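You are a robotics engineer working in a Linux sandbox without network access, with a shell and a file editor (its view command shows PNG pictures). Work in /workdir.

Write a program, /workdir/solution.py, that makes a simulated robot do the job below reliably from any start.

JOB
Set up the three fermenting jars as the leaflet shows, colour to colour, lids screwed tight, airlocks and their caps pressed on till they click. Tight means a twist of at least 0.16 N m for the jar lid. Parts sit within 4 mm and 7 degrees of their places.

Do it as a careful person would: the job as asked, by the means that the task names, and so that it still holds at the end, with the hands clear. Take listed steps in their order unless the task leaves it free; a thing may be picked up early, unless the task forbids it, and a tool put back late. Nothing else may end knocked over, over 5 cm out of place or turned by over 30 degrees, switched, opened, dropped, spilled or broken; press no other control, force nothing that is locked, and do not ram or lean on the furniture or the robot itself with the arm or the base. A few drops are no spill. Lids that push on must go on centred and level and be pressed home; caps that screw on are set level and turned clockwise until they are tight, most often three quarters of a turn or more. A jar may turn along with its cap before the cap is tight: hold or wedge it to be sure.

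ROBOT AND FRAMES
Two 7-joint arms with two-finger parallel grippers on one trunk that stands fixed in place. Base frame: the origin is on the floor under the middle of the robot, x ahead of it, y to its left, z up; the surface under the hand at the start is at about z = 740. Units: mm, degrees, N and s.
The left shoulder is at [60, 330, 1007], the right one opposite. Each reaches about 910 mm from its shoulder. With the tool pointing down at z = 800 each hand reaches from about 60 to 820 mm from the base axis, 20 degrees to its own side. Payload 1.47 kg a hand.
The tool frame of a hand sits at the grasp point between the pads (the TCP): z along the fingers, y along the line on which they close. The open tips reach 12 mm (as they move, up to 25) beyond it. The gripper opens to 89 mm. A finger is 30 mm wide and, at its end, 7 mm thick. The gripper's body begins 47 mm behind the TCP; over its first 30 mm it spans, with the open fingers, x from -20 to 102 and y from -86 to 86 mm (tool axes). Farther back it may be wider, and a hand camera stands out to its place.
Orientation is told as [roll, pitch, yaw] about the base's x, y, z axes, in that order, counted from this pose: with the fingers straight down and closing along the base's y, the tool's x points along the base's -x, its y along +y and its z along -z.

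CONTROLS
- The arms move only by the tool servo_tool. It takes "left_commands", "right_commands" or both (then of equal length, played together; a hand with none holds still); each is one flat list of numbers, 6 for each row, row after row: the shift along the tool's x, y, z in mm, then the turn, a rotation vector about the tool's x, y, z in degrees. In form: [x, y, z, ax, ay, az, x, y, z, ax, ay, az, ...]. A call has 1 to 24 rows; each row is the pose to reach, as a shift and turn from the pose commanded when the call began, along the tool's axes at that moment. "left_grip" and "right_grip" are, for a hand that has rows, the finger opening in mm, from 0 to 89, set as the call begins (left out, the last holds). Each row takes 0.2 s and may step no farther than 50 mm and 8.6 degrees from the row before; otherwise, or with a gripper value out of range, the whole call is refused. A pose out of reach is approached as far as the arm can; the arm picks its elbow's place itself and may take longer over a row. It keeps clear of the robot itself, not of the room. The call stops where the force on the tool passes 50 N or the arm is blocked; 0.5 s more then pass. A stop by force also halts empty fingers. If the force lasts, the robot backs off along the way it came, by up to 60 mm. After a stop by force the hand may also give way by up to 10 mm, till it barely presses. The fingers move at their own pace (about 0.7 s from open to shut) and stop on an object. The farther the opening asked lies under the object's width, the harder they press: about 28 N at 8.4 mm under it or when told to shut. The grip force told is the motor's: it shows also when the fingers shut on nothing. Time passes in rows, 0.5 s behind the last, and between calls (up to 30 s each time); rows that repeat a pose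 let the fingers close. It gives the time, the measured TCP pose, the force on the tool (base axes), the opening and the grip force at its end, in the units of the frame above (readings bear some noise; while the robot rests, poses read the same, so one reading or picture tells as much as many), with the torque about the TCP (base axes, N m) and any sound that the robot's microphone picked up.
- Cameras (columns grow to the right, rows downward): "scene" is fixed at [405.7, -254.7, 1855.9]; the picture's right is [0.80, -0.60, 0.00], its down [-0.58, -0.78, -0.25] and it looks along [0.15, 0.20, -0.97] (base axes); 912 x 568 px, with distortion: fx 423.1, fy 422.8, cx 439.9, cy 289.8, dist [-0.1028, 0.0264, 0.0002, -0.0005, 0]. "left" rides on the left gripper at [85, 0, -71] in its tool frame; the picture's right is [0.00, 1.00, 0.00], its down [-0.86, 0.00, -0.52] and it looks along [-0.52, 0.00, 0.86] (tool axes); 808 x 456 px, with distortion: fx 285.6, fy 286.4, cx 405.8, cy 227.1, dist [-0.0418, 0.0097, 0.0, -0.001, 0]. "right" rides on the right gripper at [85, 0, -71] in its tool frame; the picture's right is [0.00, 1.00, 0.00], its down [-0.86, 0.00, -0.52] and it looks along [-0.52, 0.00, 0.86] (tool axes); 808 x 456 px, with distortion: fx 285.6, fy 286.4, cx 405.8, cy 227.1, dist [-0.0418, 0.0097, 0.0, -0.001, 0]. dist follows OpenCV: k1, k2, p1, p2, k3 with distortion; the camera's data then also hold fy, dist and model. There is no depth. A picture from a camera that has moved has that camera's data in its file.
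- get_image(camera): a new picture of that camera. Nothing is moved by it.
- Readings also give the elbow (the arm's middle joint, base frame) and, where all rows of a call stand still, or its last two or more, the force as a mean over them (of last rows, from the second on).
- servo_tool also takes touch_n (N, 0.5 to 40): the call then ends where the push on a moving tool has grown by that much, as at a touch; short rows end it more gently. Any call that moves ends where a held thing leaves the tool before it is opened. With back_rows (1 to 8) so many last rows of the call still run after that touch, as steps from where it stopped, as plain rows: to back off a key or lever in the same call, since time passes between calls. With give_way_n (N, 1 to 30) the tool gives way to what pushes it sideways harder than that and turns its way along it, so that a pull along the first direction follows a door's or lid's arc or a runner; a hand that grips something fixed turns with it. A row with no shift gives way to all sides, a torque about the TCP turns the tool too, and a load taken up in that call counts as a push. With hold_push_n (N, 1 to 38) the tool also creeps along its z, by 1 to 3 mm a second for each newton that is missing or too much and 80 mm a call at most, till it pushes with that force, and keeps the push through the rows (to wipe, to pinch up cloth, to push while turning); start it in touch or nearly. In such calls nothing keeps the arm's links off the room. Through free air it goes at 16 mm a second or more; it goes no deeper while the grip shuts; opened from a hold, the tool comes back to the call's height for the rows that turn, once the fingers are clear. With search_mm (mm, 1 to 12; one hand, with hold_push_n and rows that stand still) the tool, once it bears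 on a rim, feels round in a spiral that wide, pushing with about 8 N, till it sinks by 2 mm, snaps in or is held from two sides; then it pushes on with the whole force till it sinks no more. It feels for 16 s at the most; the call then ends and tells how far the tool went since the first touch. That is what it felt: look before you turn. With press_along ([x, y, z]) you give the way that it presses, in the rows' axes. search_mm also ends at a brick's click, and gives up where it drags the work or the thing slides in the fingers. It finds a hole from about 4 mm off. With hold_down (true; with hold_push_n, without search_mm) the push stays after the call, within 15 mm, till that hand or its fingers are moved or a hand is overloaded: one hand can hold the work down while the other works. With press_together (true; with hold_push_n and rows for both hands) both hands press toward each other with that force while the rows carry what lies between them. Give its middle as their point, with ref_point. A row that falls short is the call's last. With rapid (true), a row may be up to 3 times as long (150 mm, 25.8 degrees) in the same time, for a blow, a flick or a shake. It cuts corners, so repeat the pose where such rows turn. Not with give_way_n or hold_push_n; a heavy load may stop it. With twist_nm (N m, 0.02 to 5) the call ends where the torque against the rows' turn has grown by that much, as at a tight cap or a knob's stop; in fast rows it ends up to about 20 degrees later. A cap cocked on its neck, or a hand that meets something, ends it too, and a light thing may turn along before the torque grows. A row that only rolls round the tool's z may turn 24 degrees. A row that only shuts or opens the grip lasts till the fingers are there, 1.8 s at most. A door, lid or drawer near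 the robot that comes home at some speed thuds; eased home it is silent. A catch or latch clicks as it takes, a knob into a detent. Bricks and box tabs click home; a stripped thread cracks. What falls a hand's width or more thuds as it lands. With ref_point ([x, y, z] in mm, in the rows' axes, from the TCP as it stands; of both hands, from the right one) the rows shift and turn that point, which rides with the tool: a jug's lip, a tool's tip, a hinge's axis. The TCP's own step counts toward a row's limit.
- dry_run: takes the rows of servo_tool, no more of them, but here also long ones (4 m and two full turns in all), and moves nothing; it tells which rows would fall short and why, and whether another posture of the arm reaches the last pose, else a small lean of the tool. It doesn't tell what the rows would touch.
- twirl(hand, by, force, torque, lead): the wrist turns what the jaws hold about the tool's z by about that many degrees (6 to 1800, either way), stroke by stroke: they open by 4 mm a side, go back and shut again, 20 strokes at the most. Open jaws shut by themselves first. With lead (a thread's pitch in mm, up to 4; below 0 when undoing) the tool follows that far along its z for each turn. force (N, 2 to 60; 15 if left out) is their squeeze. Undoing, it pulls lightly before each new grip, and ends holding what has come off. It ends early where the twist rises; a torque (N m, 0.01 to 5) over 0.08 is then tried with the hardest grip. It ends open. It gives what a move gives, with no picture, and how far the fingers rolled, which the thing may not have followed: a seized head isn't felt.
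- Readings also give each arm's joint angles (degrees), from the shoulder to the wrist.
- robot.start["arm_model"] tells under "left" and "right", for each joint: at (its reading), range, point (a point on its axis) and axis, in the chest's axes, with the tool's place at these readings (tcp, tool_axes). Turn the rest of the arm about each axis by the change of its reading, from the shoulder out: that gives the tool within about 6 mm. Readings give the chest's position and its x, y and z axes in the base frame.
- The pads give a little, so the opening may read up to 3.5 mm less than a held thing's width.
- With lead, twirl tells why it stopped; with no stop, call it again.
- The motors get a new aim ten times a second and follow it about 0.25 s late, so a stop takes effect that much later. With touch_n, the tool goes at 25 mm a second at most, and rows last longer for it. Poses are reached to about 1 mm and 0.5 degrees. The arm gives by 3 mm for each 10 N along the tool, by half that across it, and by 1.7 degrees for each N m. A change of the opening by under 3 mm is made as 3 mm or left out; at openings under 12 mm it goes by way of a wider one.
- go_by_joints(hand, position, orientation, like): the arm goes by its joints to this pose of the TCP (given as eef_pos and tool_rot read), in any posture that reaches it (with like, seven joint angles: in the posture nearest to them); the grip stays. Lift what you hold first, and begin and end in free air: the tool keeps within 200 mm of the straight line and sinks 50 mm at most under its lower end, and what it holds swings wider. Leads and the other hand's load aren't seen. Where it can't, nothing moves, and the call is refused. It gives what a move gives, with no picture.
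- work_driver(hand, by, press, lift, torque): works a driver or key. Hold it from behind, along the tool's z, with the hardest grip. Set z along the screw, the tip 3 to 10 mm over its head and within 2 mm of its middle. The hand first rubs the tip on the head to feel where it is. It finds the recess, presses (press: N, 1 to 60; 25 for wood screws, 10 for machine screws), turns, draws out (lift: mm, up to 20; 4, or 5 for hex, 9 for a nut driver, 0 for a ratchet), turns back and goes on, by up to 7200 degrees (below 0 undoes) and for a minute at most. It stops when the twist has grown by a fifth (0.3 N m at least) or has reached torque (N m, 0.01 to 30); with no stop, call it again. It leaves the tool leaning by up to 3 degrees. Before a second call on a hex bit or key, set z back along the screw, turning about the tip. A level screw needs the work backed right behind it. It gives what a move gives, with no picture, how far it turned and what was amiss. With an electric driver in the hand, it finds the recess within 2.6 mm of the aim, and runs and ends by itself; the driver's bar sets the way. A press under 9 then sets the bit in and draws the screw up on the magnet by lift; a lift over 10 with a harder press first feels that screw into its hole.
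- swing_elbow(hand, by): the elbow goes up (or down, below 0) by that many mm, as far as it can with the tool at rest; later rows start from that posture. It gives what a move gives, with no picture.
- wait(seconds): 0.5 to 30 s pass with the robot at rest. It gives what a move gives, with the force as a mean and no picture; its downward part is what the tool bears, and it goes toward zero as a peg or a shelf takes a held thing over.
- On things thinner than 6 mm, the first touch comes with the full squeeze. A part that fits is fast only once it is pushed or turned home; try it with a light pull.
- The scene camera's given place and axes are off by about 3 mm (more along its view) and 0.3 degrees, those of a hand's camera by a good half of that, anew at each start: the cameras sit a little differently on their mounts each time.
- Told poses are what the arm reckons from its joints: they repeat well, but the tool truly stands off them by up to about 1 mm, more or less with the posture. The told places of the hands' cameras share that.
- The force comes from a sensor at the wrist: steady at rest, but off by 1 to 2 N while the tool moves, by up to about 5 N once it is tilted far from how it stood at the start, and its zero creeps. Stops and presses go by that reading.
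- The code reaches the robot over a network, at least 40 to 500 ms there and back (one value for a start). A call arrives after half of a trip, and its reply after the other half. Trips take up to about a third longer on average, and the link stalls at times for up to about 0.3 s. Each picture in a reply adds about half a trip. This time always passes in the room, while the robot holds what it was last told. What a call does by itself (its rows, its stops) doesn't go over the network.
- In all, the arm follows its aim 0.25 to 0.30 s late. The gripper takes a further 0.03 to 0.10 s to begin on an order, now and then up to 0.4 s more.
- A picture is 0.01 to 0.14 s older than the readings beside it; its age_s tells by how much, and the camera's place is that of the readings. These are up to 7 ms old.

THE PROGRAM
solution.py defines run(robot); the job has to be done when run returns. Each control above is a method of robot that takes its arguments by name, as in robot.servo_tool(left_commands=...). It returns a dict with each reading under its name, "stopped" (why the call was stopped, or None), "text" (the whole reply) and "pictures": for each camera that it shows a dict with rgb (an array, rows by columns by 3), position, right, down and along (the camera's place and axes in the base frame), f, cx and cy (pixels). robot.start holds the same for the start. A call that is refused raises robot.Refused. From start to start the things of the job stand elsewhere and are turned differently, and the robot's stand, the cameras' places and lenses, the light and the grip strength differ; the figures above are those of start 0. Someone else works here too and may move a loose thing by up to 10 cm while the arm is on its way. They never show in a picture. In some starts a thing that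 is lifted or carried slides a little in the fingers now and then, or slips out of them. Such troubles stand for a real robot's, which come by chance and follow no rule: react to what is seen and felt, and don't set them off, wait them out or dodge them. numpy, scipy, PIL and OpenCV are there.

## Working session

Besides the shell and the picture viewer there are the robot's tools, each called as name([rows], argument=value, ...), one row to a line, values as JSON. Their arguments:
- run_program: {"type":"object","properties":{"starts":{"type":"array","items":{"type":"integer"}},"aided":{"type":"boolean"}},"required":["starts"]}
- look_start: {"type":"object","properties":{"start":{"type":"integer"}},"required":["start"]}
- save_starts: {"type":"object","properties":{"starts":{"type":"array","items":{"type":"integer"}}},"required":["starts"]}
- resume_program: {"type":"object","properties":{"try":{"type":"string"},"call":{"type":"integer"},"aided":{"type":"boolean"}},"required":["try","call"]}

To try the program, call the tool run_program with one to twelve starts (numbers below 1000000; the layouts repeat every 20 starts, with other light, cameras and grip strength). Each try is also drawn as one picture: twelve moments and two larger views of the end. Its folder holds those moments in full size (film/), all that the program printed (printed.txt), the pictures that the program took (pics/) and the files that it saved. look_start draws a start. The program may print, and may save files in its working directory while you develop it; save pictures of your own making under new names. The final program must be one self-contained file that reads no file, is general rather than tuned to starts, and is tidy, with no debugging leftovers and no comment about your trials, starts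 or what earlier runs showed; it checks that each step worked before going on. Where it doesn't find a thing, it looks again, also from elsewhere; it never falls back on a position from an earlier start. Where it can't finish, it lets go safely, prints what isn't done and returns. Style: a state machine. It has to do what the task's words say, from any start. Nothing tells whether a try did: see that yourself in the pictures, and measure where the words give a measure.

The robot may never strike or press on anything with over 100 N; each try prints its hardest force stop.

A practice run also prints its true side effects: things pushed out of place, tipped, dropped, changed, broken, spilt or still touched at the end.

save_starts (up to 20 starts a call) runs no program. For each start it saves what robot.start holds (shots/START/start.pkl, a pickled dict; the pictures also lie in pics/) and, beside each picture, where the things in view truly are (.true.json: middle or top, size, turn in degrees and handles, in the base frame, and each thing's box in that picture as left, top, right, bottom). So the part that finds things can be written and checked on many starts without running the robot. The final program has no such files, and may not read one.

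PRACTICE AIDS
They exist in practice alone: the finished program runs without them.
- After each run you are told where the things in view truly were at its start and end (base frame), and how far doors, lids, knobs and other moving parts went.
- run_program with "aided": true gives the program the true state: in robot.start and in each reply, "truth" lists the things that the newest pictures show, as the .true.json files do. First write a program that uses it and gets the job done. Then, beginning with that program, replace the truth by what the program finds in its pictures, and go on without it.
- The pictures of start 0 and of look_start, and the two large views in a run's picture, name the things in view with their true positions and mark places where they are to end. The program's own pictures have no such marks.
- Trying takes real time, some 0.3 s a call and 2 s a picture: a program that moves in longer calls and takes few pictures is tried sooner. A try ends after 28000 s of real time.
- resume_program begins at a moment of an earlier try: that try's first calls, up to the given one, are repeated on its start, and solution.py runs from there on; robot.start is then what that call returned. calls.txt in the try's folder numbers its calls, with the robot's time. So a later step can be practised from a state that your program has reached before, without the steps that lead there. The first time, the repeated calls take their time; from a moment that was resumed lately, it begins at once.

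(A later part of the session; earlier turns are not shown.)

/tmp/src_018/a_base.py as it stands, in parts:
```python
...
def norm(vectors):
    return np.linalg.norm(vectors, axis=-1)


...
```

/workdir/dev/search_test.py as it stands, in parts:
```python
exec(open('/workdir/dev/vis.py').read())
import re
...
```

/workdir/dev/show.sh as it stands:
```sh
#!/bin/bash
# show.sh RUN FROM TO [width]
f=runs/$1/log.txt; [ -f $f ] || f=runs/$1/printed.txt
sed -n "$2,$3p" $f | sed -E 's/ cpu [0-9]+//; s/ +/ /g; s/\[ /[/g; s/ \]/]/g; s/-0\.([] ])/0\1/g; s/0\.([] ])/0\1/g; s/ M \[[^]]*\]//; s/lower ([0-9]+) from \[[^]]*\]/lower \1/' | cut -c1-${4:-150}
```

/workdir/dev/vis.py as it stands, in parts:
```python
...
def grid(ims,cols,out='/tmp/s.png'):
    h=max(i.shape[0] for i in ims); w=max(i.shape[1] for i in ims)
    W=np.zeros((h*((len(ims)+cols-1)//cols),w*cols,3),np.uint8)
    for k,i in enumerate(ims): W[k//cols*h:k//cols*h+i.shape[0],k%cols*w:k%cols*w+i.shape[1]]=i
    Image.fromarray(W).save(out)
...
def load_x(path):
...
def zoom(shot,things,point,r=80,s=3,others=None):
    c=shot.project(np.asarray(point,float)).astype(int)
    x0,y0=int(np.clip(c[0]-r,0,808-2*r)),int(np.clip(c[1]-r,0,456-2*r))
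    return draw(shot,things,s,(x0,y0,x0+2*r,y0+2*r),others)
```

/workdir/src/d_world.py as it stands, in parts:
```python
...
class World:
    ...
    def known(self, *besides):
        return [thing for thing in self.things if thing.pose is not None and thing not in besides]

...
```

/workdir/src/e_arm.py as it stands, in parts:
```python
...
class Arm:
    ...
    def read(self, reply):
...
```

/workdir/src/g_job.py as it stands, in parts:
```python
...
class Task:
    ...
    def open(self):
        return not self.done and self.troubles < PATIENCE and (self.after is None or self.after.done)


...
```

run_program(starts=[36,38,33,34,39,35,20,31])

```text
start 36: the program ran to its end; ended at 976 s after 405 calls; force stops 0; side effects: none; picture: runs/019_start36/film.png
truly, at the start (base frame, mm): jar stand middle [578.0, -25.0, 755.0], turned -92.0 degrees; cabbage jar middle [781.0, 193.0, 778.0], turned 57.0 degrees; pickling weight middle [710.0, 340.0, 752.0], turned -134.0 degrees; airlock bell middle [585.0, -341.0, 755.0], turned 144.0 degrees; beetroot jar middle [597.0, 320.0, 778.0], turned -160.0 degrees; pickling weight middle [513.0, 432.0, 752.0], turned -50.0 degrees; airlock bell middle [812.0, -67.0, 755.0], turned -92.0 degrees; carrot jar middle [688.0, 256.0, 778.0], turned -159.0 degrees; pickling weight middle [448.0, 75.0, 752.0], turned 156.0 degrees; airlock bell middle [478.0, -304.0, 755.0], turned 173.0 degrees; wooden tamper middle [595.0, 207.0, 799.0], turned 138.0 degrees; date slate middle [440.0, 255.0, 770.0], turned -14.0 degrees; jar lid middle [885.0, 378.0, 751.0], turned 122.0 degrees; airlock cup middle [706.0, -84.0, 757.0], turned -152.0 degrees; airlock cap middle [401.0, -350.0, 746.0],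 turned 173.0 degrees; jar lid middle [723.0, 94.0, 751.0], turned 96.0 degrees
truly, at the end (base frame, mm): jar stand middle [578.0, -25.0, 755.0], turned -92.0 degrees; cabbage jar middle [587.0, 52.0, 790.0], turned -1.0 degrees; beetroot jar middle [583.0, -25.0, 790.0], turned 87.0 degrees; pickling weight middle [580.0, -103.0, 812.0], turned -126.0 degrees; carrot jar middle [581.0, -101.0, 790.0], turned 88.0 degrees; pickling weight middle [584.0, -28.0, 812.0], turned 137.0 degrees; wooden tamper middle [578.0, -162.0, 811.0], turned 0.0 degrees; date slate middle [589.0, 112.0, 782.0], turned 88.0 degrees; jar lid middle [587.0, 52.0, 827.0], turned -60.0 degrees; airlock cup middle [587.0, 52.0, 865.0], turned 65.0 degrees; airlock cap middle [587.0, 52.0, 898.0], turned 109.0 degrees; jar lid middle [583.0, -25.0, 827.0], turned -41.0 degrees; airlock cup middle [583.0, -25.0, 865.0], turned -60.0 degrees; airlock cap middle [583.0, -25.0, 898.0], turned -100.0 degrees; jar lid middle [581.0, -101.0, 828.0], turned 27.0 degrees; airlock cup middle [581.0, -101.0, 865.0], turned -63.0 degrees

start 38: the program ran to its end; ended at 1057 s after 411 calls; force stops 0; side effects: none; picture: runs/019_start38/film.png
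truly, at the start (base frame, mm): jar stand middle [569.0, 68.0, 755.0], turned -91.0 degrees; cabbage jar middle [638.0, 346.0, 778.0], turned 93.0 degrees; pickling weight middle [548.0, 566.0, 752.0], turned -101.0 degrees; airlock bell middle [479.0, 92.0, 755.0], turned -150.0 degrees; beetroot jar middle [707.0, 477.0, 778.0], turned -175.0 degrees; pickling weight middle [686.0, 266.0, 752.0], turned 35.0 degrees; airlock bell middle [560.0, -159.0, 755.0], turned 99.0 degrees; carrot jar middle [778.0, 91.0, 778.0], turned 114.0 degrees; pickling weight middle [914.0, 399.0, 752.0], turned -3.0 degrees; airlock bell middle [531.0, -283.0, 755.0], turned -43.0 degrees; wooden tamper middle [657.0, 84.0, 799.0], turned -15.0 degrees; date slate middle [661.0, 8.0, 770.0], turned -121.0 degrees; jar lid middle [426.0, 174.0, 751.0], turned 161.0 degrees; airlock cup middle [409.0, -31.0, 757.0], turned 105.0 degrees; airlock cap middle [619.0, -182.0, 746.0], turned -145.0 degrees; jar lid middle [723.0, 345.0, 751.0], turned 78.0 degrees
truly, at the end (base frame, mm): jar stand middle [569.0, 68.0, 755.0], turned -92.0 degrees; cabbage jar middle [577.0, 143.0, 790.0], turned 88.0 degrees; beetroot jar middle [575.0, 69.0, 790.0], turned -2.0 degrees; carrot jar middle [571.0, -9.0, 790.0], turned -3.0 degrees; pickling weight middle [937.0, 303.0, 752.0], turned -4.0 degrees; airlock bell middle [531.0, -283.0, 755.0], turned -43.0 degrees; wooden tamper middle [569.0, -67.0, 811.0], turned -78.0 degrees; date slate middle [579.0, 207.0, 782.0], turned 88.0 degrees; jar lid middle [577.0, 143.0, 827.0], turned 53.0 degrees; airlock cup middle [577.0, 143.0, 865.0], turned -63.0 degrees; airlock cap middle [577.0, 143.0, 898.0], turned 168.0 degrees; jar lid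 middle [575.0, 69.0, 827.0], turned -74.0 degrees; airlock cup middle [575.0, 69.0, 865.0], turned -62.0 degrees; airlock cap middle [575.0, 69.0, 898.0], turned 12.0 degrees; jar lid middle [809.0, 448.0, 751.0], turned -84.0 degrees; airlock cup middle [453.0, -149.0, 757.0], turned 165.0 degrees
292 Trouble: the fingers missed the weight
297 Trouble: the weight, or something beside it, has been moved
319 Trouble: no hand gets at the weight
343 Trouble: no hand gets at the weight
367 Trouble: no hand gets at the weight
390 Trouble: no hand gets at the weight
415 Trouble: no hand gets at the weight
439 Trouble: no hand gets at the weight
464 Trouble: no hand gets at the weight
488 Trouble: no hand gets at the weight
950 Trouble: no hand gets at the weight
975 Trouble: no hand gets at the weight
1000 Trouble: no hand gets at the weight
1024 Trouble: no hand gets at the weight
1049 Trouble: no hand gets at the weight
1056 Not done: the weight for the carrot jar.
1056 Not done: the orange lid for the carrot jar.
1056 Not done: the orange airlock for the orange lid.
1056 Not done: the bell for the orange airlock.
1056 Not done: the orange cap for the orange airlock.

start 33: the program ran to its end; ended at 825 s after 355 calls; force stops 0; side effects: none; picture: runs/019_start33/film.png
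truly, at the start (base frame, mm): jar stand middle [517.0, -60.0, 755.0], turned -2.0 degrees; cabbage jar middle [567.0, 61.0, 778.0], turned -13.0 degrees; pickling weight middle [666.0, 52.0, 752.0], turned -172.0 degrees; airlock bell middle [604.0, -363.0, 755.0], turned 116.0 degrees; beetroot jar middle [702.0, 401.0, 778.0], turned 176.0 degrees; pickling weight middle [926.0, 237.0, 752.0], turned 82.0 degrees; airlock bell middle [796.0, -273.0, 755.0], turned 8.0 degrees; carrot jar middle [585.0, 265.0, 778.0], turned -72.0 degrees; pickling weight middle [427.0, 62.0, 752.0], turned 6.0 degrees; airlock bell middle [573.0, -155.0, 755.0], turned 148.0 degrees; wooden tamper middle [708.0, -233.0, 799.0], turned 33.0 degrees; date slate middle [510.0, -173.0, 770.0], turned 95.0 degrees; jar lid middle [342.0, 187.0, 751.0], turned -89.0 degrees; airlock cup middle [839.0, -449.0, 757.0], turned -39.0 degrees; airlock cap middle [492.0, -295.0, 746.0], turned 3.0 degrees; jar lid middle [459.0, 175.0, 751.0], turned -101.0 degrees
truly, at the end (base frame, mm): jar stand middle [517.0, -60.0, 755.0], turned -3.0 degrees; cabbage jar middle [442.0, -52.0, 790.0], turned -3.0 degrees; pickling weight middle [593.0, -60.0, 812.0], turned -153.0 degrees; beetroot jar middle [518.0, -56.0, 790.0], turned 178.0 degrees; pickling weight middle [441.0, -53.0, 812.0], turned -14.0 degrees; carrot jar middle [594.0, -58.0, 790.0], turned -92.0 degrees; pickling weight middle [516.0, -55.0, 812.0], turned -6.0 degrees; wooden tamper middle [654.0, -62.0, 811.0], turned 16.0 degrees; date slate middle [380.0, -49.0, 782.0], turned -3.0 degrees; jar lid middle [442.0, -52.0, 828.0], turned -131.0 degrees; airlock cup middle [442.0, -52.0, 865.0], turned -92.0 degrees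; airlock cap middle [442.0, -52.0, 898.0], turned 46.0 degrees; jar lid middle [518.0, -56.0, 827.0], turned 153.0 degrees; airlock cup middle [518.0, -56.0, 865.0], turned -93.0 degrees; airlock cap middle [518.0, -56.0, 898.0], turned 109.0 degrees; jar lid middle [594.0, -58.0, 828.0], turned -123.0 degrees

start 34: the program ran to its end; ended at 844 s after 367 calls; force stops 0; side effects: none; picture: runs/019_start34/film.png
truly, at the start (base frame, mm): jar stand middle [590.0, 0.0, 755.0], turned -90.0 degrees; cabbage jar middle [835.0, 263.0, 778.0], turned 82.0 degrees; pickling weight middle [694.0, -53.0, 752.0], turned 103.0 degrees; airlock bell middle [654.0, -414.0, 755.0], turned -56.0 degrees; beetroot jar middle [651.0, 355.0, 778.0], turned 99.0 degrees; pickling weight middle [552.0, 292.0, 752.0], turned -59.0 degrees; airlock bell middle [632.0, -300.0, 755.0], turned 75.0 degrees; carrot jar middle [778.0, 421.0, 778.0], turned 16.0 degrees; pickling weight middle [754.0, 322.0, 752.0], turned -170.0 degrees; airlock bell middle [412.0, -354.0, 755.0], turned -106.0 degrees; wooden tamper middle [463.0, -56.0, 799.0], turned -5.0 degrees; date slate middle [642.0, 257.0, 770.0], turned 177.0 degrees; jar lid middle [668.0, 452.0, 751.0], turned -157.0 degrees; airlock cup middle [743.0, -162.0, 757.0], turned 32.0 degrees; airlock cap middle [534.0, -364.0, 746.0], turned 24.0 degrees; jar lid middle [460.0, 34.0, 751.0], turned 61.0 degrees
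truly, at the end (base frame, mm): jar stand middle [590.0, 0.0, 755.0], turned -90.0 degrees; cabbage jar middle [596.0, 77.0, 790.0], turned -1.0 degrees; pickling weight middle [595.0, -77.0, 812.0], turned 106.0 degrees; beetroot jar middle [595.0, 1.0, 790.0], turned 0.0 degrees; carrot jar middle [595.0, -75.0, 790.0], turned -90.0 degrees; wooden tamper middle [595.0, -135.0, 811.0], turned -140.0 degrees; date slate middle [596.0, 139.0, 782.0], turned -90.0 degrees; jar lid middle [596.0, 77.0, 827.0], turned 40.0 degrees; airlock cup middle [596.0, 77.0, 865.0], turned -59.0 degrees; airlock cap middle [596.0, 77.0, 898.0], turned 57.0 degrees; jar lid middle [595.0, 1.0, 828.0], turned -22.0 degrees; airlock cup middle [595.0, 1.0, 865.0], turned -135.0 degrees; airlock cap middle [595.0, 1.0, 898.0], turned -33.0 degrees; jar lid middle [595.0, -76.0, 828.0], turned -84.0 degrees; airlock cup middle [595.0, -76.0, 865.0], turned -56.0 degrees; airlock cap middle [595.0, -76.0, 898.0], turned 100.0 degrees
703 Trouble: the orange cap has slid in the fingers

start 39: the program ran to its end; ended at 1125 s after 478 calls; force stops 0; side effects: none; picture: runs/019_start39/film.png
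truly, at the start (base frame, mm): jar stand middle [645.0, 65.0, 755.0], turned -4.0 degrees; cabbage jar middle [790.0, 371.0, 778.0], turned 76.0 degrees; pickling weight middle [683.0, 437.0, 752.0], turned 177.0 degrees; airlock bell middle [806.0, -281.0, 755.0], turned -134.0 degrees; beetroot jar middle [718.0, 262.0, 778.0], turned -17.0 degrees; pickling weight middle [653.0, 520.0, 752.0], turned 10.0 degrees; airlock bell middle [585.0, -50.0, 755.0], turned 128.0 degrees; carrot jar middle [606.0, 393.0, 778.0], turned -27.0 degrees; pickling weight middle [558.0, 190.0, 752.0], turned -28.0 degrees; airlock bell middle [522.0, -26.0, 755.0], turned -162.0 degrees; wooden tamper middle [485.0, -118.0, 799.0], turned 14.0 degrees; date slate middle [506.0, 312.0, 770.0], turned -49.0 degrees; jar lid middle [583.0, 292.0, 751.0], turned -53.0 degrees; airlock cup middle [558.0, -155.0, 757.0], turned 177.0 degrees; airlock cap middle [416.0, -145.0, 746.0], turned 131.0 degrees; jar lid middle [917.0, 382.0, 751.0], turned -141.0 degrees
truly, at the end (base frame, mm): jar stand middle [645.0, 66.0, 755.0], turned -5.0 degrees; cabbage jar middle [570.0, 77.0, 790.0], turned 86.0 degrees; beetroot jar middle [646.0, 70.0, 790.0], turned -5.0 degrees; carrot jar middle [721.0, 65.0, 790.0], turned -5.0 degrees; wooden tamper middle [781.0, 59.0, 811.0], turned 100.0 degrees; date slate middle [507.0, 82.0, 782.0], turned -5.0 degrees; jar lid middle [570.0, 77.0, 827.0], turned -176.0 degrees; airlock cup middle [570.0, 77.0, 865.0], turned 77.0 degrees; airlock cap middle [570.0, 77.0, 898.0], turned 128.0 degrees; jar lid middle [646.0, 70.0, 827.0], turned 49.0 degrees; airlock cup middle [646.0, 70.0, 865.0], turned -96.0 degrees; airlock cap middle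 [646.0, 70.0, 898.0], turned 3.0 degrees; jar lid middle [721.0, 65.0, 828.0], turned -31.0 degrees; airlock cup middle [721.0, 65.0, 865.0], turned 76.0 degrees; airlock cap middle [721.0, 65.0, 898.0], turned 150.0 degrees; drying block middle [725.0, -255.0, 748.0], turned -90.0 degrees
212 Trouble: the beetroot jar does not go in
650 Trouble: the orange airlock does not go in

start 35: the program ran to its end; ended at 958 s after 401 calls; force stops 0; side effects: none; picture: runs/019_start35/film.png
truly, at the start (base frame, mm): jar stand middle [590.0, -88.0, 755.0], turned -90.0 degrees; cabbage jar middle [676.0, 335.0, 778.0], turned 167.0 degrees; pickling weight middle [729.0, 170.0, 752.0], turned 24.0 degrees; airlock bell middle [464.0, -122.0, 755.0], turned -81.0 degrees; beetroot jar middle [547.0, 206.0, 778.0], turned 172.0 degrees; pickling weight middle [594.0, 133.0, 752.0], turned -115.0 degrees; airlock bell middle [863.0, -345.0, 755.0], turned 156.0 degrees; carrot jar middle [430.0, 329.0, 778.0], turned -11.0 degrees; pickling weight middle [635.0, 236.0, 752.0], turned 136.0 degrees; airlock bell middle [617.0, -372.0, 755.0], turned 53.0 degrees; wooden tamper middle [719.0, -182.0, 799.0], turned -133.0 degrees; date slate middle [697.0, 95.0, 770.0], turned -94.0 degrees; jar lid middle [809.0, 401.0, 751.0], turned -97.0 degrees; airlock cup middle [634.0, -580.0, 757.0], turned 16.0 degrees; airlock cap middle [442.0, -326.0, 746.0], turned 27.0 degrees; jar lid middle [426.0, 32.0, 751.0], turned 55.0 degrees
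truly, at the end (base frame, mm): jar stand middle [590.0, -88.0, 755.0], turned -91.0 degrees; cabbage jar middle [596.0, -12.0, 790.0], turned 89.0 degrees; beetroot jar middle [596.0, -89.0, 790.0], turned 89.0 degrees; pickling weight middle [596.0, -164.0, 812.0], turned -175.0 degrees; carrot jar middle [595.0, -163.0, 790.0], turned 90.0 degrees; pickling weight middle [595.0, -90.0, 812.0], turned 87.0 degrees; wooden tamper middle [594.0, -223.0, 811.0], turned 136.0 degrees; date slate middle [597.0, 51.0, 782.0], turned -91.0 degrees; jar lid middle [596.0, -12.0, 828.0], turned 84.0 degrees; airlock cup middle [596.0, -12.0, 865.0], turned -61.0 degrees; airlock cap middle [596.0, -12.0, 898.0], turned 55.0 degrees; jar lid middle [596.0, -89.0, 827.0], turned -51.0 degrees; airlock cup middle [596.0, -89.0, 865.0], turned -73.0 degrees; airlock cap middle [596.0, -89.0, 898.0], turned -13.0 degrees; jar lid middle [595.0, -163.0, 828.0], turned -130.0 degrees; airlock cup middle [595.0, -163.0, 865.0], turned -48.0 degrees

start 20: the program ran to its end; ended at 1462 s after 675 calls; force stops 0; side effects: none; picture: runs/019_start20/film.png
truly, at the start (base frame, mm): jar stand middle [620.0, -50.0, 755.0], turned -99.0 degrees; cabbage jar middle [674.0, 202.0, 778.0], turned 33.0 degrees; pickling weight middle [445.0, 96.0, 752.0], turned 11.0 degrees; airlock bell middle [882.0, -367.0, 755.0], turned -69.0 degrees; beetroot jar middle [691.0, 446.0, 778.0], turned -64.0 degrees; pickling weight middle [430.0, -23.0, 752.0], turned 109.0 degrees; airlock bell middle [616.0, -413.0, 755.0], turned -128.0 degrees; carrot jar middle [758.0, -1.0, 778.0], turned -42.0 degrees; pickling weight middle [558.0, 293.0, 752.0], turned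 -50.0 degrees; airlock bell middle [664.0, -436.0, 755.0], turned 3.0 degrees; wooden tamper middle [753.0, -96.0, 799.0], turned -30.0 degrees; date slate middle [775.0, 145.0, 770.0], turned 38.0 degrees; jar lid middle [502.0, 183.0, 751.0], turned -68.0 degrees; airlock cup middle [462.0, -120.0, 757.0], turned 176.0 degrees; airlock cap middle [471.0, -298.0, 746.0], turned 0.0 degrees; jar lid middle [825.0, 307.0, 751.0], turned 68.0 degrees
truly, at the end (base frame, mm): jar stand middle [619.0, -50.0, 755.0], turned -99.0 degrees; cabbage jar middle [401.0, 39.0, 778.0], turned 90.0 degrees; pickling weight middle [613.0, -127.0, 812.0], turned -27.0 degrees; airlock bell middle [882.0, -367.0, 755.0], turned -69.0 degrees; beetroot jar middle [625.0, -50.0, 790.0], turned 171.0 degrees; carrot jar middle [613.0, -126.0, 790.0], turned -99.0 degrees; pickling weight middle [544.0, 305.0, 752.0], turned -55.0 degrees; wooden tamper middle [603.0, -186.0, 811.0], turned 35.0 degrees; date slate middle [647.0, 85.0, 782.0], turned -99.0 degrees; jar lid middle [502.0, 183.0, 751.0], turned -68.0 degrees; airlock cup middle [462.0, -120.0, 757.0], turned 176.0 degrees; airlock cap middle [471.0, -298.0, 746.0], turned 0.0 degrees; jar lid middle [625.0, -50.0, 828.0], turned -99.0 degrees; airlock cup middle [625.0, -50.0, 865.0], turned -83.0 degrees; airlock cap middle [625.0, -50.0, 898.0], turned -79.0 degrees; jar lid middle [613.0, -126.0, 828.0], turned 76.0 degrees
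134 Trouble: the left arm did not get there (stopped in row 5 (left hand): the held thing left
177 Trouble: the cabbage jar sat askew in the fingers
188 Trouble: the left arm did not get there (stopped in row 6 (left hand): the held thing left
265 Trouble: the cabbage jar does not go in
304 Trouble: the cabbage jar does not go in
447 Trouble: the cabbage jar, or something beside it, has been moved
456 Trouble: the cabbage jar, or something beside it, has been moved
510 Trouble: the cabbage jar does not go in
552 Trouble: the cabbage jar does not go in
868 Trouble: the right arm did not get there (stopped in row 8 (right hand): the held thing le
1311 Trouble: the cabbage jar does not go in
1354 Trouble: the cabbage jar does not go in
1445 Trouble: the cabbage jar does not go in
1462 Not done: the cabbage jar for the stand.
1462 Not done: the weight for the cabbage jar.
1462 Not done: the green lid for the cabbage jar.
1462 Not done: the green airlock for the green lid.
1462 Not done: the bell for the green airlock.
1462 Not done: the green cap for the green airlock.

start 31: the program ran to its end; ended at 1210 s after 547 calls; force stops 0; side effects: none; picture: runs/019_start31/film.png
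truly, at the start (base frame, mm): jar stand middle [499.0, -185.0, 755.0], turned 2.0 degrees; cabbage jar middle [411.0, 54.0, 778.0], turned -11.0 degrees; pickling weight middle [710.0, -47.0, 752.0], turned 26.0 degrees; airlock bell middle [454.0, -416.0, 755.0], turned 54.0 degrees; beetroot jar middle [781.0, 364.0, 778.0], turned 169.0 degrees; pickling weight middle [401.0, 222.0, 752.0], turned 172.0 degrees; airlock bell middle [852.0, -177.0, 755.0], turned -114.0 degrees; carrot jar middle [824.0, 123.0, 778.0], turned -132.0 degrees; pickling weight middle [517.0, 255.0, 752.0], turned -115.0 degrees; airlock bell middle [553.0, -292.0, 755.0], turned 156.0 degrees; wooden tamper middle [635.0, -84.0, 799.0], turned 12.0 degrees; date slate middle [765.0, -165.0, 770.0], turned -54.0 degrees; jar lid middle [677.0, 24.0, 751.0], turned 78.0 degrees; airlock cup middle [579.0, -416.0, 757.0], turned 134.0 degrees; airlock cap middle [756.0, -241.0, 746.0], turned -32.0 degrees; jar lid middle [472.0, -42.0, 751.0], turned -49.0 degrees
truly, at the end (base frame, mm): jar stand middle [499.0, -184.0, 755.0], turned 0.0 degrees; cabbage jar middle [422.0, -179.0, 790.0], turned -90.0 degrees; pickling weight middle [574.0, -177.0, 812.0], turned -16.0 degrees; beetroot jar middle [498.0, -178.0, 790.0], turned -180.0 degrees; pickling weight middle [499.0, -179.0, 812.0], turned 125.0 degrees; airlock bell middle [423.0, -180.0, 878.0], turned -25.0 degrees; carrot jar middle [575.0, -179.0, 790.0], turned -89.0 degrees; pickling weight middle [423.0, -182.0, 812.0], turned 179.0 degrees; airlock bell middle [577.0, -178.0, 878.0], turned 144.0 degrees; wooden tamper middle [635.0, -178.0, 811.0], turned -17.0 degrees; date slate middle [361.0, -179.0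, 782.0], turned 0.0 degrees; jar lid middle [422.0, -179.0, 827.0], turned -33.0 degrees; airlock cup middle [422.0, -179.0, 865.0], turned -178.0 degrees; airlock cap middle [422.0, -179.0, 898.0], turned -28.0 degrees; jar lid middle [498.0, -178.0, 827.0], turned -147.0 degrees; airlock cup middle [498.0, -178.0, 865.0], turned 114.0 degrees
600 Trouble: the green airlock, or something beside it, has been moved
696 Trouble: the green airlock does not go in
702 Trouble: the green airlock has slid in the fingers
706 Trouble: the green airlock has slid in the fingers
721 Trouble: the green airlock has slid in the fingers
730 Trouble: the right arm did not get there (None)
735 Trouble: the right arm did not get there (None)
750 Trouble: the green airlock, or something beside it, has been moved
777 Trouble: the left arm did not get there (stopped in row 5 (left hand): the held thing left
1026 Trouble: the green airlock does not go in
1152 Trouble: the right arm did not get there (stopped in row 4 (right hand): the held thing le
```

```bash
cd /workdir && dev/show.sh 019_start20 3 125 175
```

```text
 straighten [83. -27. -48. 114. -20 85. -140] -> r [480.3 -279.6 1069.7] yaw 180 lean 0 o 88.8 j [2, -11, 4, 112, 1, 79, 6]
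 seek stand [620 -49.] 0.66
 seek rack [726. -354.] 0.56; cabbage jar [675. 201.] 0.25; beetroot jar [693. 446.] 0.37; carrot jar -; weight [559. 293.] 0.69; weight [446. 96.] 0.64; weight [430 -22.] 0.6
 seek carrot jar [758. -1.] 0.41; orange airlock [718. -532.] 0.31
 snap rack [-0.8 -0.8 0]
 snap beetroot jar [-0.6 0.7 0]
 snap weight [-0.7 -0.6 0]
 snap green airlock [-1. -0.3 0]
table [230 1062. -692. 592.] cameras [[0.51, 0.45, -1.13, -0.14, 0.05, -0.16], [0.06, 2.12, 0.42, 0.02, 0.07, 0.01]] missing []
 117 survey l [620.2 -49.8 900.8] yaw -94 lean 0 o 88.8 j [53, 52, -37, 58, 29, 77, 108]
== 117 cabbage jar at [674.6 202.5 778.] -> stand: left w 55.4 cost 0.0 leans [0, 0] psi [-45, 19]
 x17 measure cabbage jar True 0.42 moved [-0.1 0.4 0] [0 0 0.4]
 126 approach l [674.5 202.3 863.5] yaw 124 lean 0 o 68.8 j [25, 38, -17, 83, 12, 62, -51]
 lower 5 to [0.2 0.4 -0.1] touch False F [-0.1 -0.2 0.1] o 68.8
 132 grasp l [674.6 203.1 797.8] yaw 124 lean 0 o 56.0 j [23, 43, -15, 86, 13, 54, -52]
 * ['stopped in row 5 (left hand): the held thing left the tool; the commanded pose is now the measured one']
Trouble: the left arm did not get there (stopped in row 5 (left hand): the held thing left the tool; the commanded pose is now the measured one)
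 137 recover l [674.6 203.3 981.6] yaw 124 lean 0 o 44.8 j [24, 34, -18, 70, 10, 78, -50]
 x20 measure orange lid False 0.00 moved [0 0 0] [0 0 0]
 seek cabbage jar [634. 258.] 0.39; orange lid [630 445.] 0.57
 151 search l [674.4 203.3 960.4] yaw -72 lean 0 o 88.8 j [41, 40, -46, 73, 28, 79, 105]
== 151 cabbage jar at [633.7 258.2 778.] -> stand: left w 55.4 cost 0.0 leans [0, 0] psi [-41, 19]
 x21 measure cabbage jar True 0.28 moved [0.1 0 0] [0 0 0]
 snap cabbage jar [0 -1.4 0]
 169 approach l [633. 259. 863.5] yaw 132 lean 0 o 69.6 j [24, 28, -19, 99, 10, 55, -48]
 lower 5 to [0.1 0 0.3] touch False F [-0.2 0.3 0.3] o 69.6
Trouble: the cabbage jar sat askew in the fingers
 180 recover l [633.8 256.8 863.5] yaw 138 lean 0 o 67.2 j [25, 28, -21, 98, 12, 56, -42]
== 180 cabbage jar at [633.8 256.8 778.] -> stand: left w 55.4 cost 0.0 leans [0, 0] psi [-35, 19]
 x22 measure cabbage jar True 0.26 moved [-0.3 0.1 0] [0 0 1.]
 snap cabbage jar [0 2.2 0]
 181 approach l [633.8 256.7 863.4] yaw 138 lean 0 o 70.0 j [25, 28, -21, 98, 12, 56, -42]
 lower 5 to [0.1 -0.5 -0.2] touch False F [-0.2 0.1 0.3] o 70.0
 187 grasp l [633.6 259.1 797.9] yaw 133 lean 0 o 56.4 j [24, 34, -19, 101, 14, 48, -50]
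 * ['stopped in row 6 (left hand): the held thing left the tool; the commanded pose is now the measured one']
Trouble: the left arm did not get there (stopped in row 6 (left hand): the held thing left the tool; the commanded pose is now the measured one)
 191 recover l [633.3 260 992.3] yaw 133 lean 0 o 45.2 j [24, 22, -21, 86, 8, 74, -45]
 x25 measure weight False 0.06 moved [0 0 0] [0 0 0]
 seek cabbage jar [590 262.] 0.36; weight [546. 307.] 0.29 TIPPED 127
 205 search l [632.4 259.1 959.7] yaw -67 lean 0 o 88.8 j [43, 28, -46, 90, 20, 71, 107]
== 205 cabbage jar at [590.2 262.4 778.] -> stand: left w 55.4 cost 0.1 leans [0, 0] psi [-35, 19]
 x26 measure cabbage jar True 0.24 moved [-0.2 0.5 0] [0 0 -0.3]
 x26 measure weight False 0.04 moved [0 0 0] [0 0 0]
 seek weight -
 218 approach l [590.4 262.1 862.8] yaw 137 lean 0 o 68.8 j [26, 20, -20, 110, 9, 51, -42]
 lower 5 to [0.3 -0.2 -1.] touch False F [0.1 0.2 0.2] o 68.8
 224 grasp l [590.3 263.1 799.] yaw 137 lean 0 o 56.4 j [24, 26, -18, 113, 11, 42, -44]
 230 carry l [637.6 24.5 840.1] yaw 171 lean 0 o 56.4 j [40, 45, -18, 76, 14, 62, 12]
 x27 in hand cabbage jar [0.2 0 -2. 0 0.5 0] score 0.18
 lower 6 to [-0.2 -0.1 26.] touch True part-goal [-0.7 0 16.] F [-0.2 0.2 -1.5] o 56.4
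 234 seat l [636.8 24.2 837.2] yaw 171 lean 1 o 56.4 j [40, 45, -18, 74, 14, 63, 12]
 x28 in hand cabbage jar [0 -0.1 0.1 0 0.4 0] score 0.18
 lower 6 to [0.1 -0.1 26.] touch True part-goal [-0.7 0.5 16.] F [-0.3 0.1 -1.9] o 56.0
 239 seat l [636.9 24.7 837.4] yaw 171 lean 1 o 56.0 j [39, 46, -17, 74, 14, 64, 11]
 x29 in hand cabbage jar [-0.2 0 0 0 0.1 0] score 0.17
 lower 6 to [0.6 0.2 25.7] touch True part-goal [0.6 -0.7 15.7] F [-0.4 0.6 -1.2] o 56.0
 244 seat l [637.7 23.8 837.6] yaw 171 lean 1 o 56.0 j [39, 46, -17, 73, 14, 64, 12]
 x30 in hand cabbage jar [0.1 0 -1. 0 0.2 0] score 0.17
 lower 6 to [-0.2 -0.3 26.8] touch True part-goal [0.7 0.7 16.8] F [0 0.2 -1.8] o 56.0
Trouble: the cabbage jar does not go in
 266 recover l [620.3 -50 992.3] yaw -94 lean 0 o 56.0 j [43, 53, -25, 37, 20, 93, 114]
 271 carry l [636.9 24. 836.5] yaw 172 lean 1 o 56.0 j [36, 45, -12, 73, 10, 63, 14]
 x34 in hand cabbage jar [-0.3 -0.1 0.1 0 -0.6 0] score 0.25
 lower 6 to [0 -0.2 33.7] touch True part-goal [-1.1 -0.3 23.7] F [-0.6 0.2 -1.8] o 56.0
 276 seat l [636. 24.6 837.] yaw 171 lean 0 o 56.0 j [36, 44, -12, 75, 10, 62, 14]
 x35 in hand cabbage jar [-0.2 0 0.2 0 -0.5 0] score 0.26
 lower 6 to [0.1 0.2 33.1] touch True part-goal [1.4 -0.8 23.1] F [-1.2 0.4 -1.2] o 56.0
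 280 seat l [639.3 23.4 836.6] yaw 171 lean 0 o 56.0 j [36, 45, -12, 75, 10, 62, 14]
 x36 in hand cabbage jar [-0.2 -0.1 0.1 0 0.3 0] score 0.25
 lower 6 to [0.7 -0.5 32.7] touch True part-goal [-0.2 1.3 22.7] F [-0.3 0.2 -2.1] o 56.0
 284 seat l [638.6 25.7 836.7] yaw 171 lean 0 o 56.0 j [36, 45, -12, 75, 10, 62, 14]
 x37 in hand cabbage jar [-0.3 -0.1 -0.1 0 -0.4 0] score 0.25
 lower 6 to [0.6 0 33.] touch True part-goal [-0.4 -1.8 23.] F [-0.5 0.2 -1.8] o 56.0
Trouble: the cabbage jar does not go in
 306 recover l [620.5 -50 991.8] yaw -94 lean 0 o 56.0 j [40, 53, -18, 35, 14, 94, 116]
 x41 in hand cabbage jar [0.2 0 0.1 0 0.4 0] score 0.24
 lower 4 to [-0.3 0.5 14.2] touch True part-goal [-237.4 336. -3.8] F [-0.5 0 -2.5] o 56.0
 316 set_down l [400.7 360 868.5] yaw 180 lean 0 o 65.6 j [31, -19, -37, 150, -16, 47, 7]
 elbow [45. -33. -46. 144. -26. 63. -63.] -> [26. -26. -30 145. -14. 59. -72.]
 elbow [33. -30 -34. 141. -18. 65. -105.] -> [2. -25. -6. 142. -3. 63. -118.]
 x44 measure weight False 0.05 moved [0 0 0] [0 0 0]
 seek cabbage jar [386. 360] 0.32 TIPPED 90; weight [545. 305.] 0.57
 334 search l [400.3 359.6 960.6] yaw -55 lean 0 o 88.4 j [-42, -30, 33, 141, 17, 65, 105]
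== 334 beetroot jar at [691.2 446.6 778.] -> stand: left w 55.4 cost 0.2 leans [0, 0] psi [15, -65]
 x45 measure beetroot jar True 0.43 moved [-0.1 0 0] [0 0 1.5]
 x45 measure orange lid False 0.08 moved [0 0 0] [0 0 0]
 seek orange lid -
 345 approach l [690.7 447.6 863.1] yaw -155 lean 0 o 69.6 j [-34, 44, 34, 78, -25, 66, 28]
 elbow [-34. 44. 34. 78. -25. 66. 28.] -> [-29. 42. 27. 78. -19. 64. 25.]
 lower 5 to [0 0 -0.2] touch False F [-0.7 0.6 0.2] o 69.6
 352 grasp l [690.9 446.5 798.3] yaw -153 lean 0 o 56.4 j [-28, 47, 24, 81, -21, 57, 27]
 elbow [-28. 47. 24. 81. -21. 57. 27.] -> [-24. 46. 18. 81. -15. 56. 24.]
 elbow [11. 50 40 58. -30 81. -47.] -> [16. 47. 28. 58. -20 79. -50]
 362 carry l [627. -50.8 841.4] yaw 81 lean 0 o 56.4 j [19, 54, 28, 62, -23, 69, -54]
 x46 in hand beetroot jar [-0.2 -0.1 0.4 0 0 0] score 0.42
 lower 6 to [0.3 0 10.4] touch True part-goal [0 0.2 0.5] F [-0.8 0.2 -1.3] o 56.4
 367 seat l [625.6 -51. 810.6] yaw 81 lean 0 o 56.4 j [19, 56, 27, 62, -24, 67, -54]
 x47 sits beetroot jar True 0.39
 371 verify l [626.1 -50.6 897.5] yaw 81 lean 0 o 66.0 j [20, 52, 27, 55, -22, 78, -56]
== 371 carrot jar at [758.9 -1.1 778.] -> stand: left w 55.4 cost 1.1 leans [15, 15] psi [-18, -64]
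 x48 measure carrot jar True 0.45 moved [-0.6 0.3 0] [0 0 -0.9]
 375 approach l [756.6 -0.4 863.1] yaw 138 lean 15 o 70.0 j [17, 64, 18, 41, -13, 62, -14]
 lower 5 to [0.9 0 0.2] touch False F [-0.6 0.4 0.3] o 70.0
 381 grasp l [757. 0.6 797.6] yaw 137 lean 15 o 56.4 j [17, 68, 18, 45, -14, 54, -14]
 386 carry l [615.2 -123.6 838.2] yaw 81 lean 15 o 56.4 j [18, 58, 33, 60, -16, 60, -56]
 x49 in hand carrot jar [-1.2 -0.1 -0.2 0 0 -0.1] score 0.38
 lower 6 to [-0.1 0.6 9.9] touch True part-goal [0.2 0.9 -0.1] F [-0.8 0.2 -1.5] o 56.4
 392 seat l [614. -123.6 809.4] yaw 81 lean 15 o 56.4 j [18, 60, 32, 62, -17, 57, -56]
 x50 sits carrot jar True 0.41
 397 verify l [613.9 -125.6 897.5] yaw 81 lean 3 o 65.6 j [31, 61, 25, 38, -23, 81, -53]
== 397 cabbage jar at [386. 359.7 767.7] -> stand: left w 55.4 cost 0.2 leans [10, 10] psi [-5, 37] VIA [423.8 409.6 767.8]
 x51 measure cabbage jar True 0.30 moved [0.4 0.3 0] [0 0 0]
 404 approach l [398.5 358.7 839.5] yaw 180 lean 10 o 69.6 j [-12, -5, 8, 144, 0, 51, -4]
 lower 5 to [0.8 -0.2 0.2] touch False F [-0.7 0.4 0.3] o 69.6
 410 grasp l [401.7 359.7 773.7] yaw 180 lean 10 o 56.0 j [-12, 5, 7, 146, -3, 38, -3]
 x52 in hand cabbage jar [-1.3 0 -1.1 0 0.1 0] score 0.39
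 lower 4 to [0.8 -0.3 7.7] touch True part-goal [-212.7 385.5 17.5] F [-0.7 0.4 -2.3] o 56.0
 421 set_down l [410 392.3 838.7] yaw -128 lean 10 o 65.6 j [-16, -4, 2, 144, 9, 48, 32]
 seek cabbage jar [402. 379.] 0.35 TIPPED 90
 436 search l [400.4 380.3 960.9] yaw -52 lean 0 o 88.4 j [-40, -28, 28, 141, 14, 64, 108]
== 436 cabbage jar at [401.5 378.6 767.7] -> stand: left w 55.4 cost 3.0 leans [50, 40] psi [76, -6] VIA [400 380 740]
 x56 measure cabbage jar False 0.19 moved [0 0 0] [0 0 0]
 seek cabbage jar [409. 392.] 0.32
```

```bash
cd /workdir && grep -n "Trouble" runs/019_start38/log.txt | head -3; dev/show.sh 019_start38 62 90 175
```

```text
76:Trouble: the fingers missed the weight
81:Trouble: the weight, or something beside it, has been moved
86:Trouble: no hand gets at the weight
 lower 5 to [0.8 0.1 0] touch False F [-0.4 0.3 0.5] o 27.6
 261 grasp l [548.7 565.7 780.9] yaw -150 lean 0 o 14.0 j [7, 35, -36, 110, 28, 45, -15]
 268 carry l [575.6 68.1 882.] yaw 164 lean 0 o 14.0 j [46, 27, -23, 98, 12, 57, 3]
 x30 in hand weight [-0.3 0.1 -0.1 0 -0.2 0] score 0.44
 x30 measure beetroot jar True 0.34 moved [-0.1 -0.4 -0.1] [0 0 -1.]
 lower 4 to [0.2 -0.9 -1.2] touch False part-goal [0.3 -1. 13.3] F [-0.1 0.2 0] o 14.0
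 273 seat l [575.6 66.2 853.3] yaw 164 lean 0 o 14.0 j [46, 29, -22, 99, 13, 54, 3]
 x31 sits weight True 0.37
 278 verify l [575.3 67.1 895.8] yaw 164 lean 0 o 22.4 j [46, 26, -22, 96, 11, 60, 4]
== 278 weight at [914.3 399.5 752.6] -> carrot jar: left w 13.8 cost 3.6 leans [45, 45] psi [32, -74]
 x32 measure weight True 0.61 moved [0 -0.9 0] [0 0 0]
 283 approach l [905. 393.5 847.7] yaw -150 lean 45 o 27.6 j [15, 74, -37, 47, 13, 27, 34]
 elbow [15. 74. -37. 47. 13. 27. 34.] -> [11. 72. -29. 47. 0 26. 40]
 lower 5 to [0.4 -0.2 -0.4] touch False F [-0.4 0.2 0.2] o 27.6
Trouble: the fingers missed the weight
 295 recover l [905. 392.6 849.4] yaw -150 lean 45 o 23.2 j [11, 71, -29, 47, 0, 26, 41]
== 295 weight at [914.3 398.6 752.6] -> carrot jar: left w 13.8 cost 3.6 leans [45, 45] psi [32, -74]
 x33 measure weight False 0.01 moved [0 0 0] [0 0 0]
 seek weight [937. 302.] 0.47
Trouble: the weight, or something beside it, has been moved
 301 recover l [905.9 393.4 913.6] yaw -150 lean 45 o 28.0 j [11, 66, -28, 46, 0, 32, 38]
 seek weight [938. 303.] 0.68
 319 search l [937.2 302.1 969.6] yaw -62 lean 50 o 88.8 j [10, 67, -21, 38, 29, 27, 109]
 319 make_way l [937.2 302.1 969.6] yaw -62 lean 50 o 88.8 j [10, 67, -21, 38, 29, 27, 109]
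Trouble: no hand gets at the weight
 322 recover l [937. 301.9 981.6] yaw -62 lean 50 o 88.8 j [9, 67, -22, 36, 28, 29, 110]
 seek weight [938. 303.] 0.67
 343 search l [937.6 303.2 970.8] yaw -62 lean 50 o 88.8 j [9, 68, -22, 36, 29, 29, 109]
 343 make_way l [937.6 303.2 970.8] yaw -62 lean 50 o 88.8 j [9, 68, -22, 36, 29, 29, 109]
```

```bash
cd /workdir && export OMP_NUM_THREADS=1 && cat > /tmp/z.py <<'E'
exec(open('/workdir/dev/vis.py').read())
run=sys.argv[1]; name=sys.argv[2]; ims=[]
for a in sys.argv[3:]:
    n,_,m=a.partition(':')
    shot,w,d=load_x(f'/workdir/runs/{run}/x{int(n):03d}')
    if m: w=load_x(f'/workdir/runs/{run}/x{int(m):03d}')[1]
    t=[t for t in w.things if t.name==name][0]
    r=int(np.clip(t.shape.size*286/norm(t.middle-shot.place)*1.35,30,110))
    im=zoom(shot,[t],t.middle,r=r,s=200/r,others=w.known()); cv2.putText(im,f"{n} {d['state']}",(5,20),0,0.7,(255,255,255),2)
    ims.append(im)
grid(ims,4)
E
python3 /tmp/z.py 019_start20 "cabbage jar" 17 18:21 19:21 21 23:26 24:26 25:26 26 27 42:45 43:45 56
```

```text
(no output)
```

View /tmp/s.png

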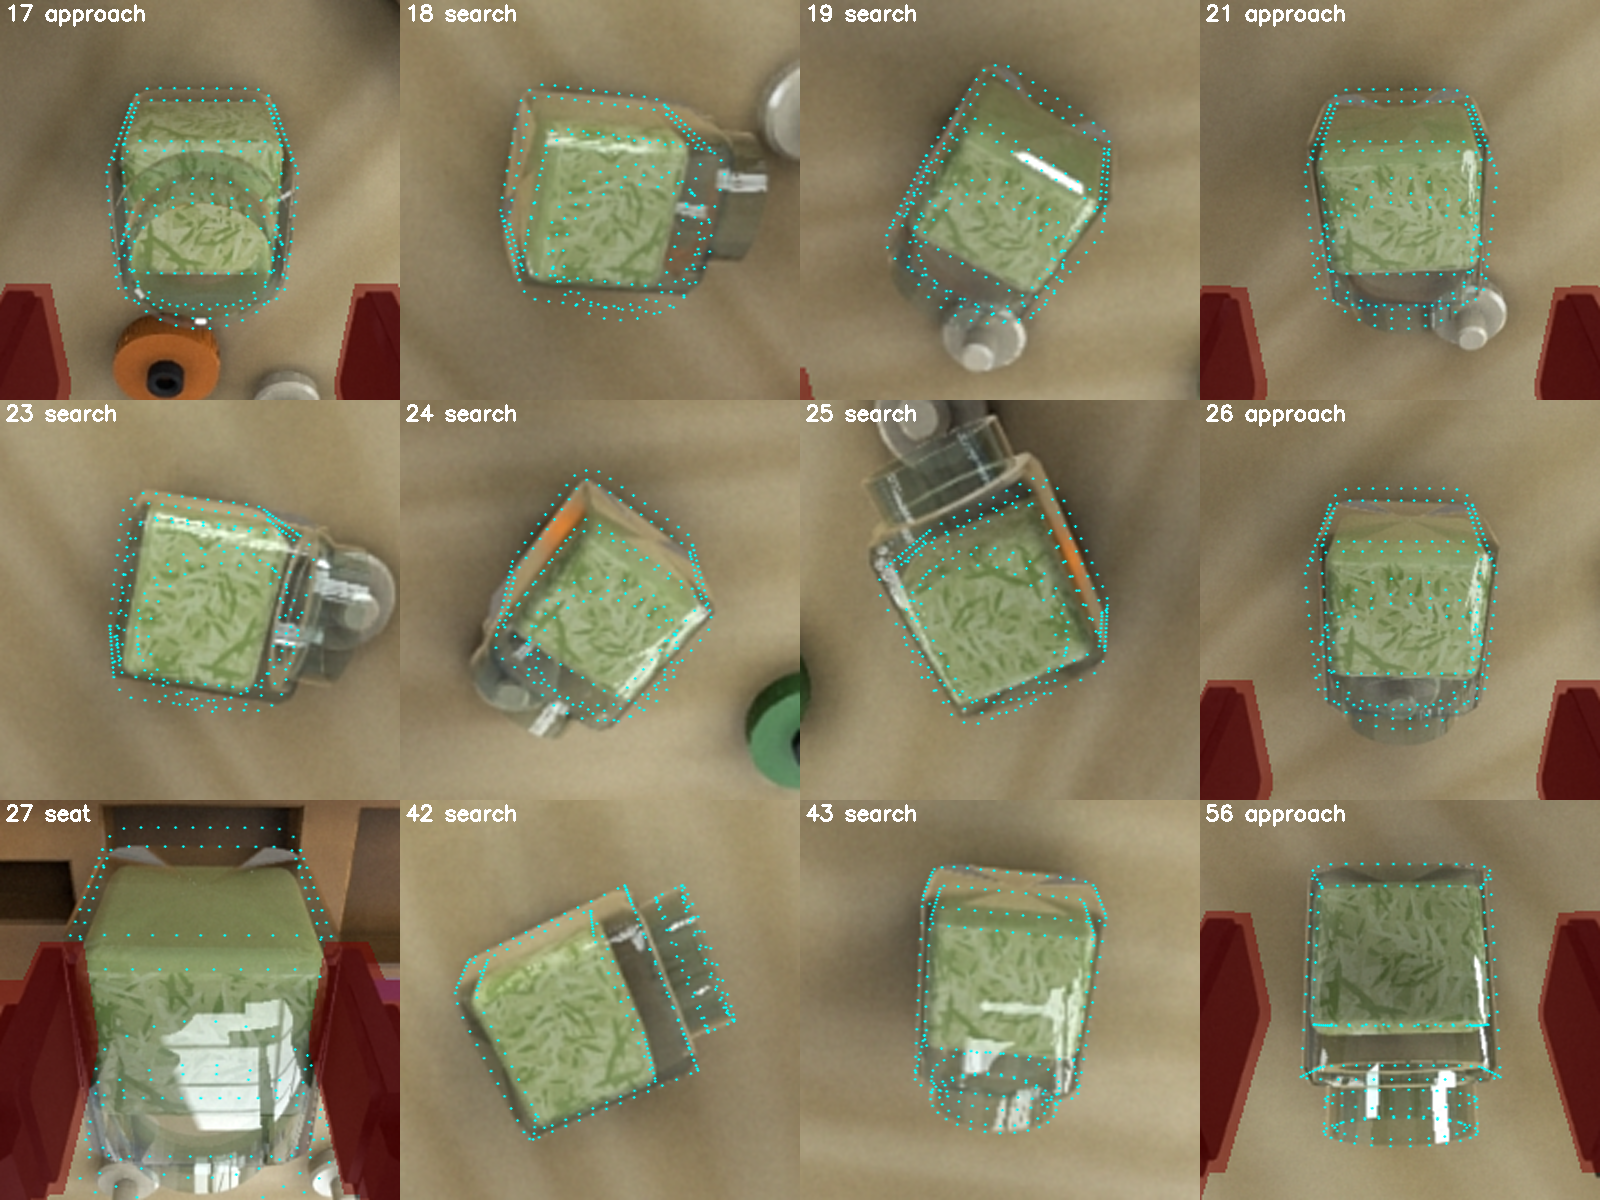

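```bash
cd /workdir && export OMP_NUM_THREADS=1 && cat dev/search_test.py; grep -n "seek.* jar" runs/01[4-9]*/log.txt runs/014*/printed.txt | grep -v "rack\|orange lid.*green\|; .*; .*;" | cut -c6-170 | sed -E 's/ +/ /g' | tail -40
```

```text
exec(open('/workdir/dev/vis.py').read())
import re
# replays every local search of some runs and compares with what the run went on with
for run in sys.argv[1:]:
    fs=sorted(glob.glob(f'/workdir/runs/{run}/x*.pkl')); i=0
    st=[f.split('_')[-1][:-4] for f in fs]
    while i<len(fs)-3:
        if st[i:i+3]==['search']*3 and (i==0 or st[i-1]!='search') and st[i+3]!='search':
            L=[load_x(f) for f in fs[i:i+3]]; shots=[l[0] for l in L]; w=L[0][1]; d=L[0][2]
            part=d['part']; k=w.things.index(part); then=pickle.load(open(fs[i+3],'rb'))['poses'][k]
            t0=time.time(); c=L[1][2]['at'][:3,3]
            w.seek([part],shots,square(c,300),spare=6,fallen=True)
            new=None if part.pose is None else (part.middle.round(),round(float(part.score),2),part.pose[:3,2].round(1))
            same=then is not None and part.pose is not None and norm(apply(then,part.shape.middle)-part.middle)<3 and then[:3,2]@part.pose[:3,2]>0.98
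            print(run,i+1,part.name,f'{time.time()-t0:.0f}s',*(['same',new[1]] if same else ['DIFF',new,None if then is None else (apply(then,part.shape.middle).round(),then[:3,2].round(1))]),flush=True)
            i+=3
        else: i+=1
017_start9/log.txt:739: seek carrot jar -
017_start9/log.txt:742: seek carrot jar [ 478. -152.] 0.29 true-est [ 1.8 10. -10. ] tilt 90; orange airlock -
017_start9/log.txt:746: seek carrot jar [ 486. -152.] 0.20
017_start9/log.txt:752: seek carrot jar -
017_start9/log.txt:755: seek carrot jar [ 478. -153.] 0.28 true-est [ 2.4 10.6 -10. ] tilt 90; orange airlock -
018_start13/log.txt:14: seek carrot jar [610. 343.] 0.43
018_start13/log.txt:51: seek cabbage jar [553. 84.] 0.48
018_start14/log.txt:6: seek carrot jar [778. 420.] 0.46
018_start15/log.txt:48: seek cabbage jar [591. 320.] 0.36
018_start17/log.txt:36: seek beetroot jar [641. 333.] 0.51
018_start18/log.txt:5: seek carrot jar [778. 92.] 0.41
018_start18/log.txt:29: seek cabbage jar [653. 333.] 0.52
018_start6/log.txt:6: seek carrot jar [469. 8.] 0.35; orange airlock [ 534. -580.] 0.31
019_start20/log.txt:6: seek carrot jar [758. -1.] 0.41; orange airlock [ 718. -532.] 0.31
019_start20/log.txt:22: seek cabbage jar [634. 258.] 0.39; orange lid [630. 445.] 0.57
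019_start20/log.txt:41: seek cabbage jar [590. 262.] 0.36; weight [546. 307.] 0.29 TIPPED 127
019_start20/log.txt:84: seek cabbage jar [386. 360.] 0.32 TIPPED 90; weight [545. 305.] 0.57
019_start20/log.txt:121: seek cabbage jar [402. 379.] 0.35 TIPPED 90
019_start20/log.txt:125: seek cabbage jar [409. 392.] 0.32
019_start20/log.txt:131: seek cabbage jar [409. 389.] 0.23
019_start20/log.txt:137: seek cabbage jar [408. 388.] 0.28
019_start20/log.txt:174: seek cabbage jar [391. 379.] 0.33 TIPPED 90
019_start20/log.txt:393: seek cabbage jar [401. 39.] 0.41 TIPPED 90
019_start20/log.txt:408: seek cabbage jar [402. 40.] 0.54
019_start20/log.txt:447: seek cabbage jar [401. 40.] 0.54
019_start31/log.txt:6: seek carrot jar [823. 124.] 0.40
019_start33/log.txt:6: seek carrot jar [587. 266.] 0.42
019_start34/log.txt:6: seek carrot jar [779. 419.] 0.39; weight [756. 323.] 0.48
019_start36/log.txt:6: seek carrot jar [687. 255.] 0.36; orange airlock [ 447. -140.] 0.35
019_start38/log.txt:7: seek carrot jar [780. 91.] 0.42; orange airlock [ 454. -148.] 0.34
019_start39/log.txt:5: seek carrot jar [609. 395.] 0.41; orange airlock [655. -36.] 0.34
014_start1/printed.txt:6: seek carrot jar [429. 80.] 0.33; orange airlock [ 609. -337.] 0.29
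014_start1/printed.txt:11: seek carrot jar [476. 159.] 0.34
014_start10/printed.txt:5: seek carrot jar [639. 460.] 0.39
014_start3/printed.txt:6: seek carrot jar [791. 361.] 0.39; orange cap [ 738. -238.] 0.33
014_start4/printed.txt:6: seek carrot jar [663. 437.] 0.46; purple airlock [ 412. -414.] 0.31; orange airlock [ 456. -143.] 0.25
014_start4/printed.txt:39: seek cabbage jar [595. 172.] 0.49
014_start5/printed.txt:6: seek carrot jar [866. 228.] 0.36; orange airlock [ 413. -253.] 0.32
014_start8/printed.txt:6: seek carrot jar [664. 445.] 0.40
014_start9/printed.txt:5: seek carrot jar [893. 244.] 0.46; orange airlock [713. 3.] 0.33
```

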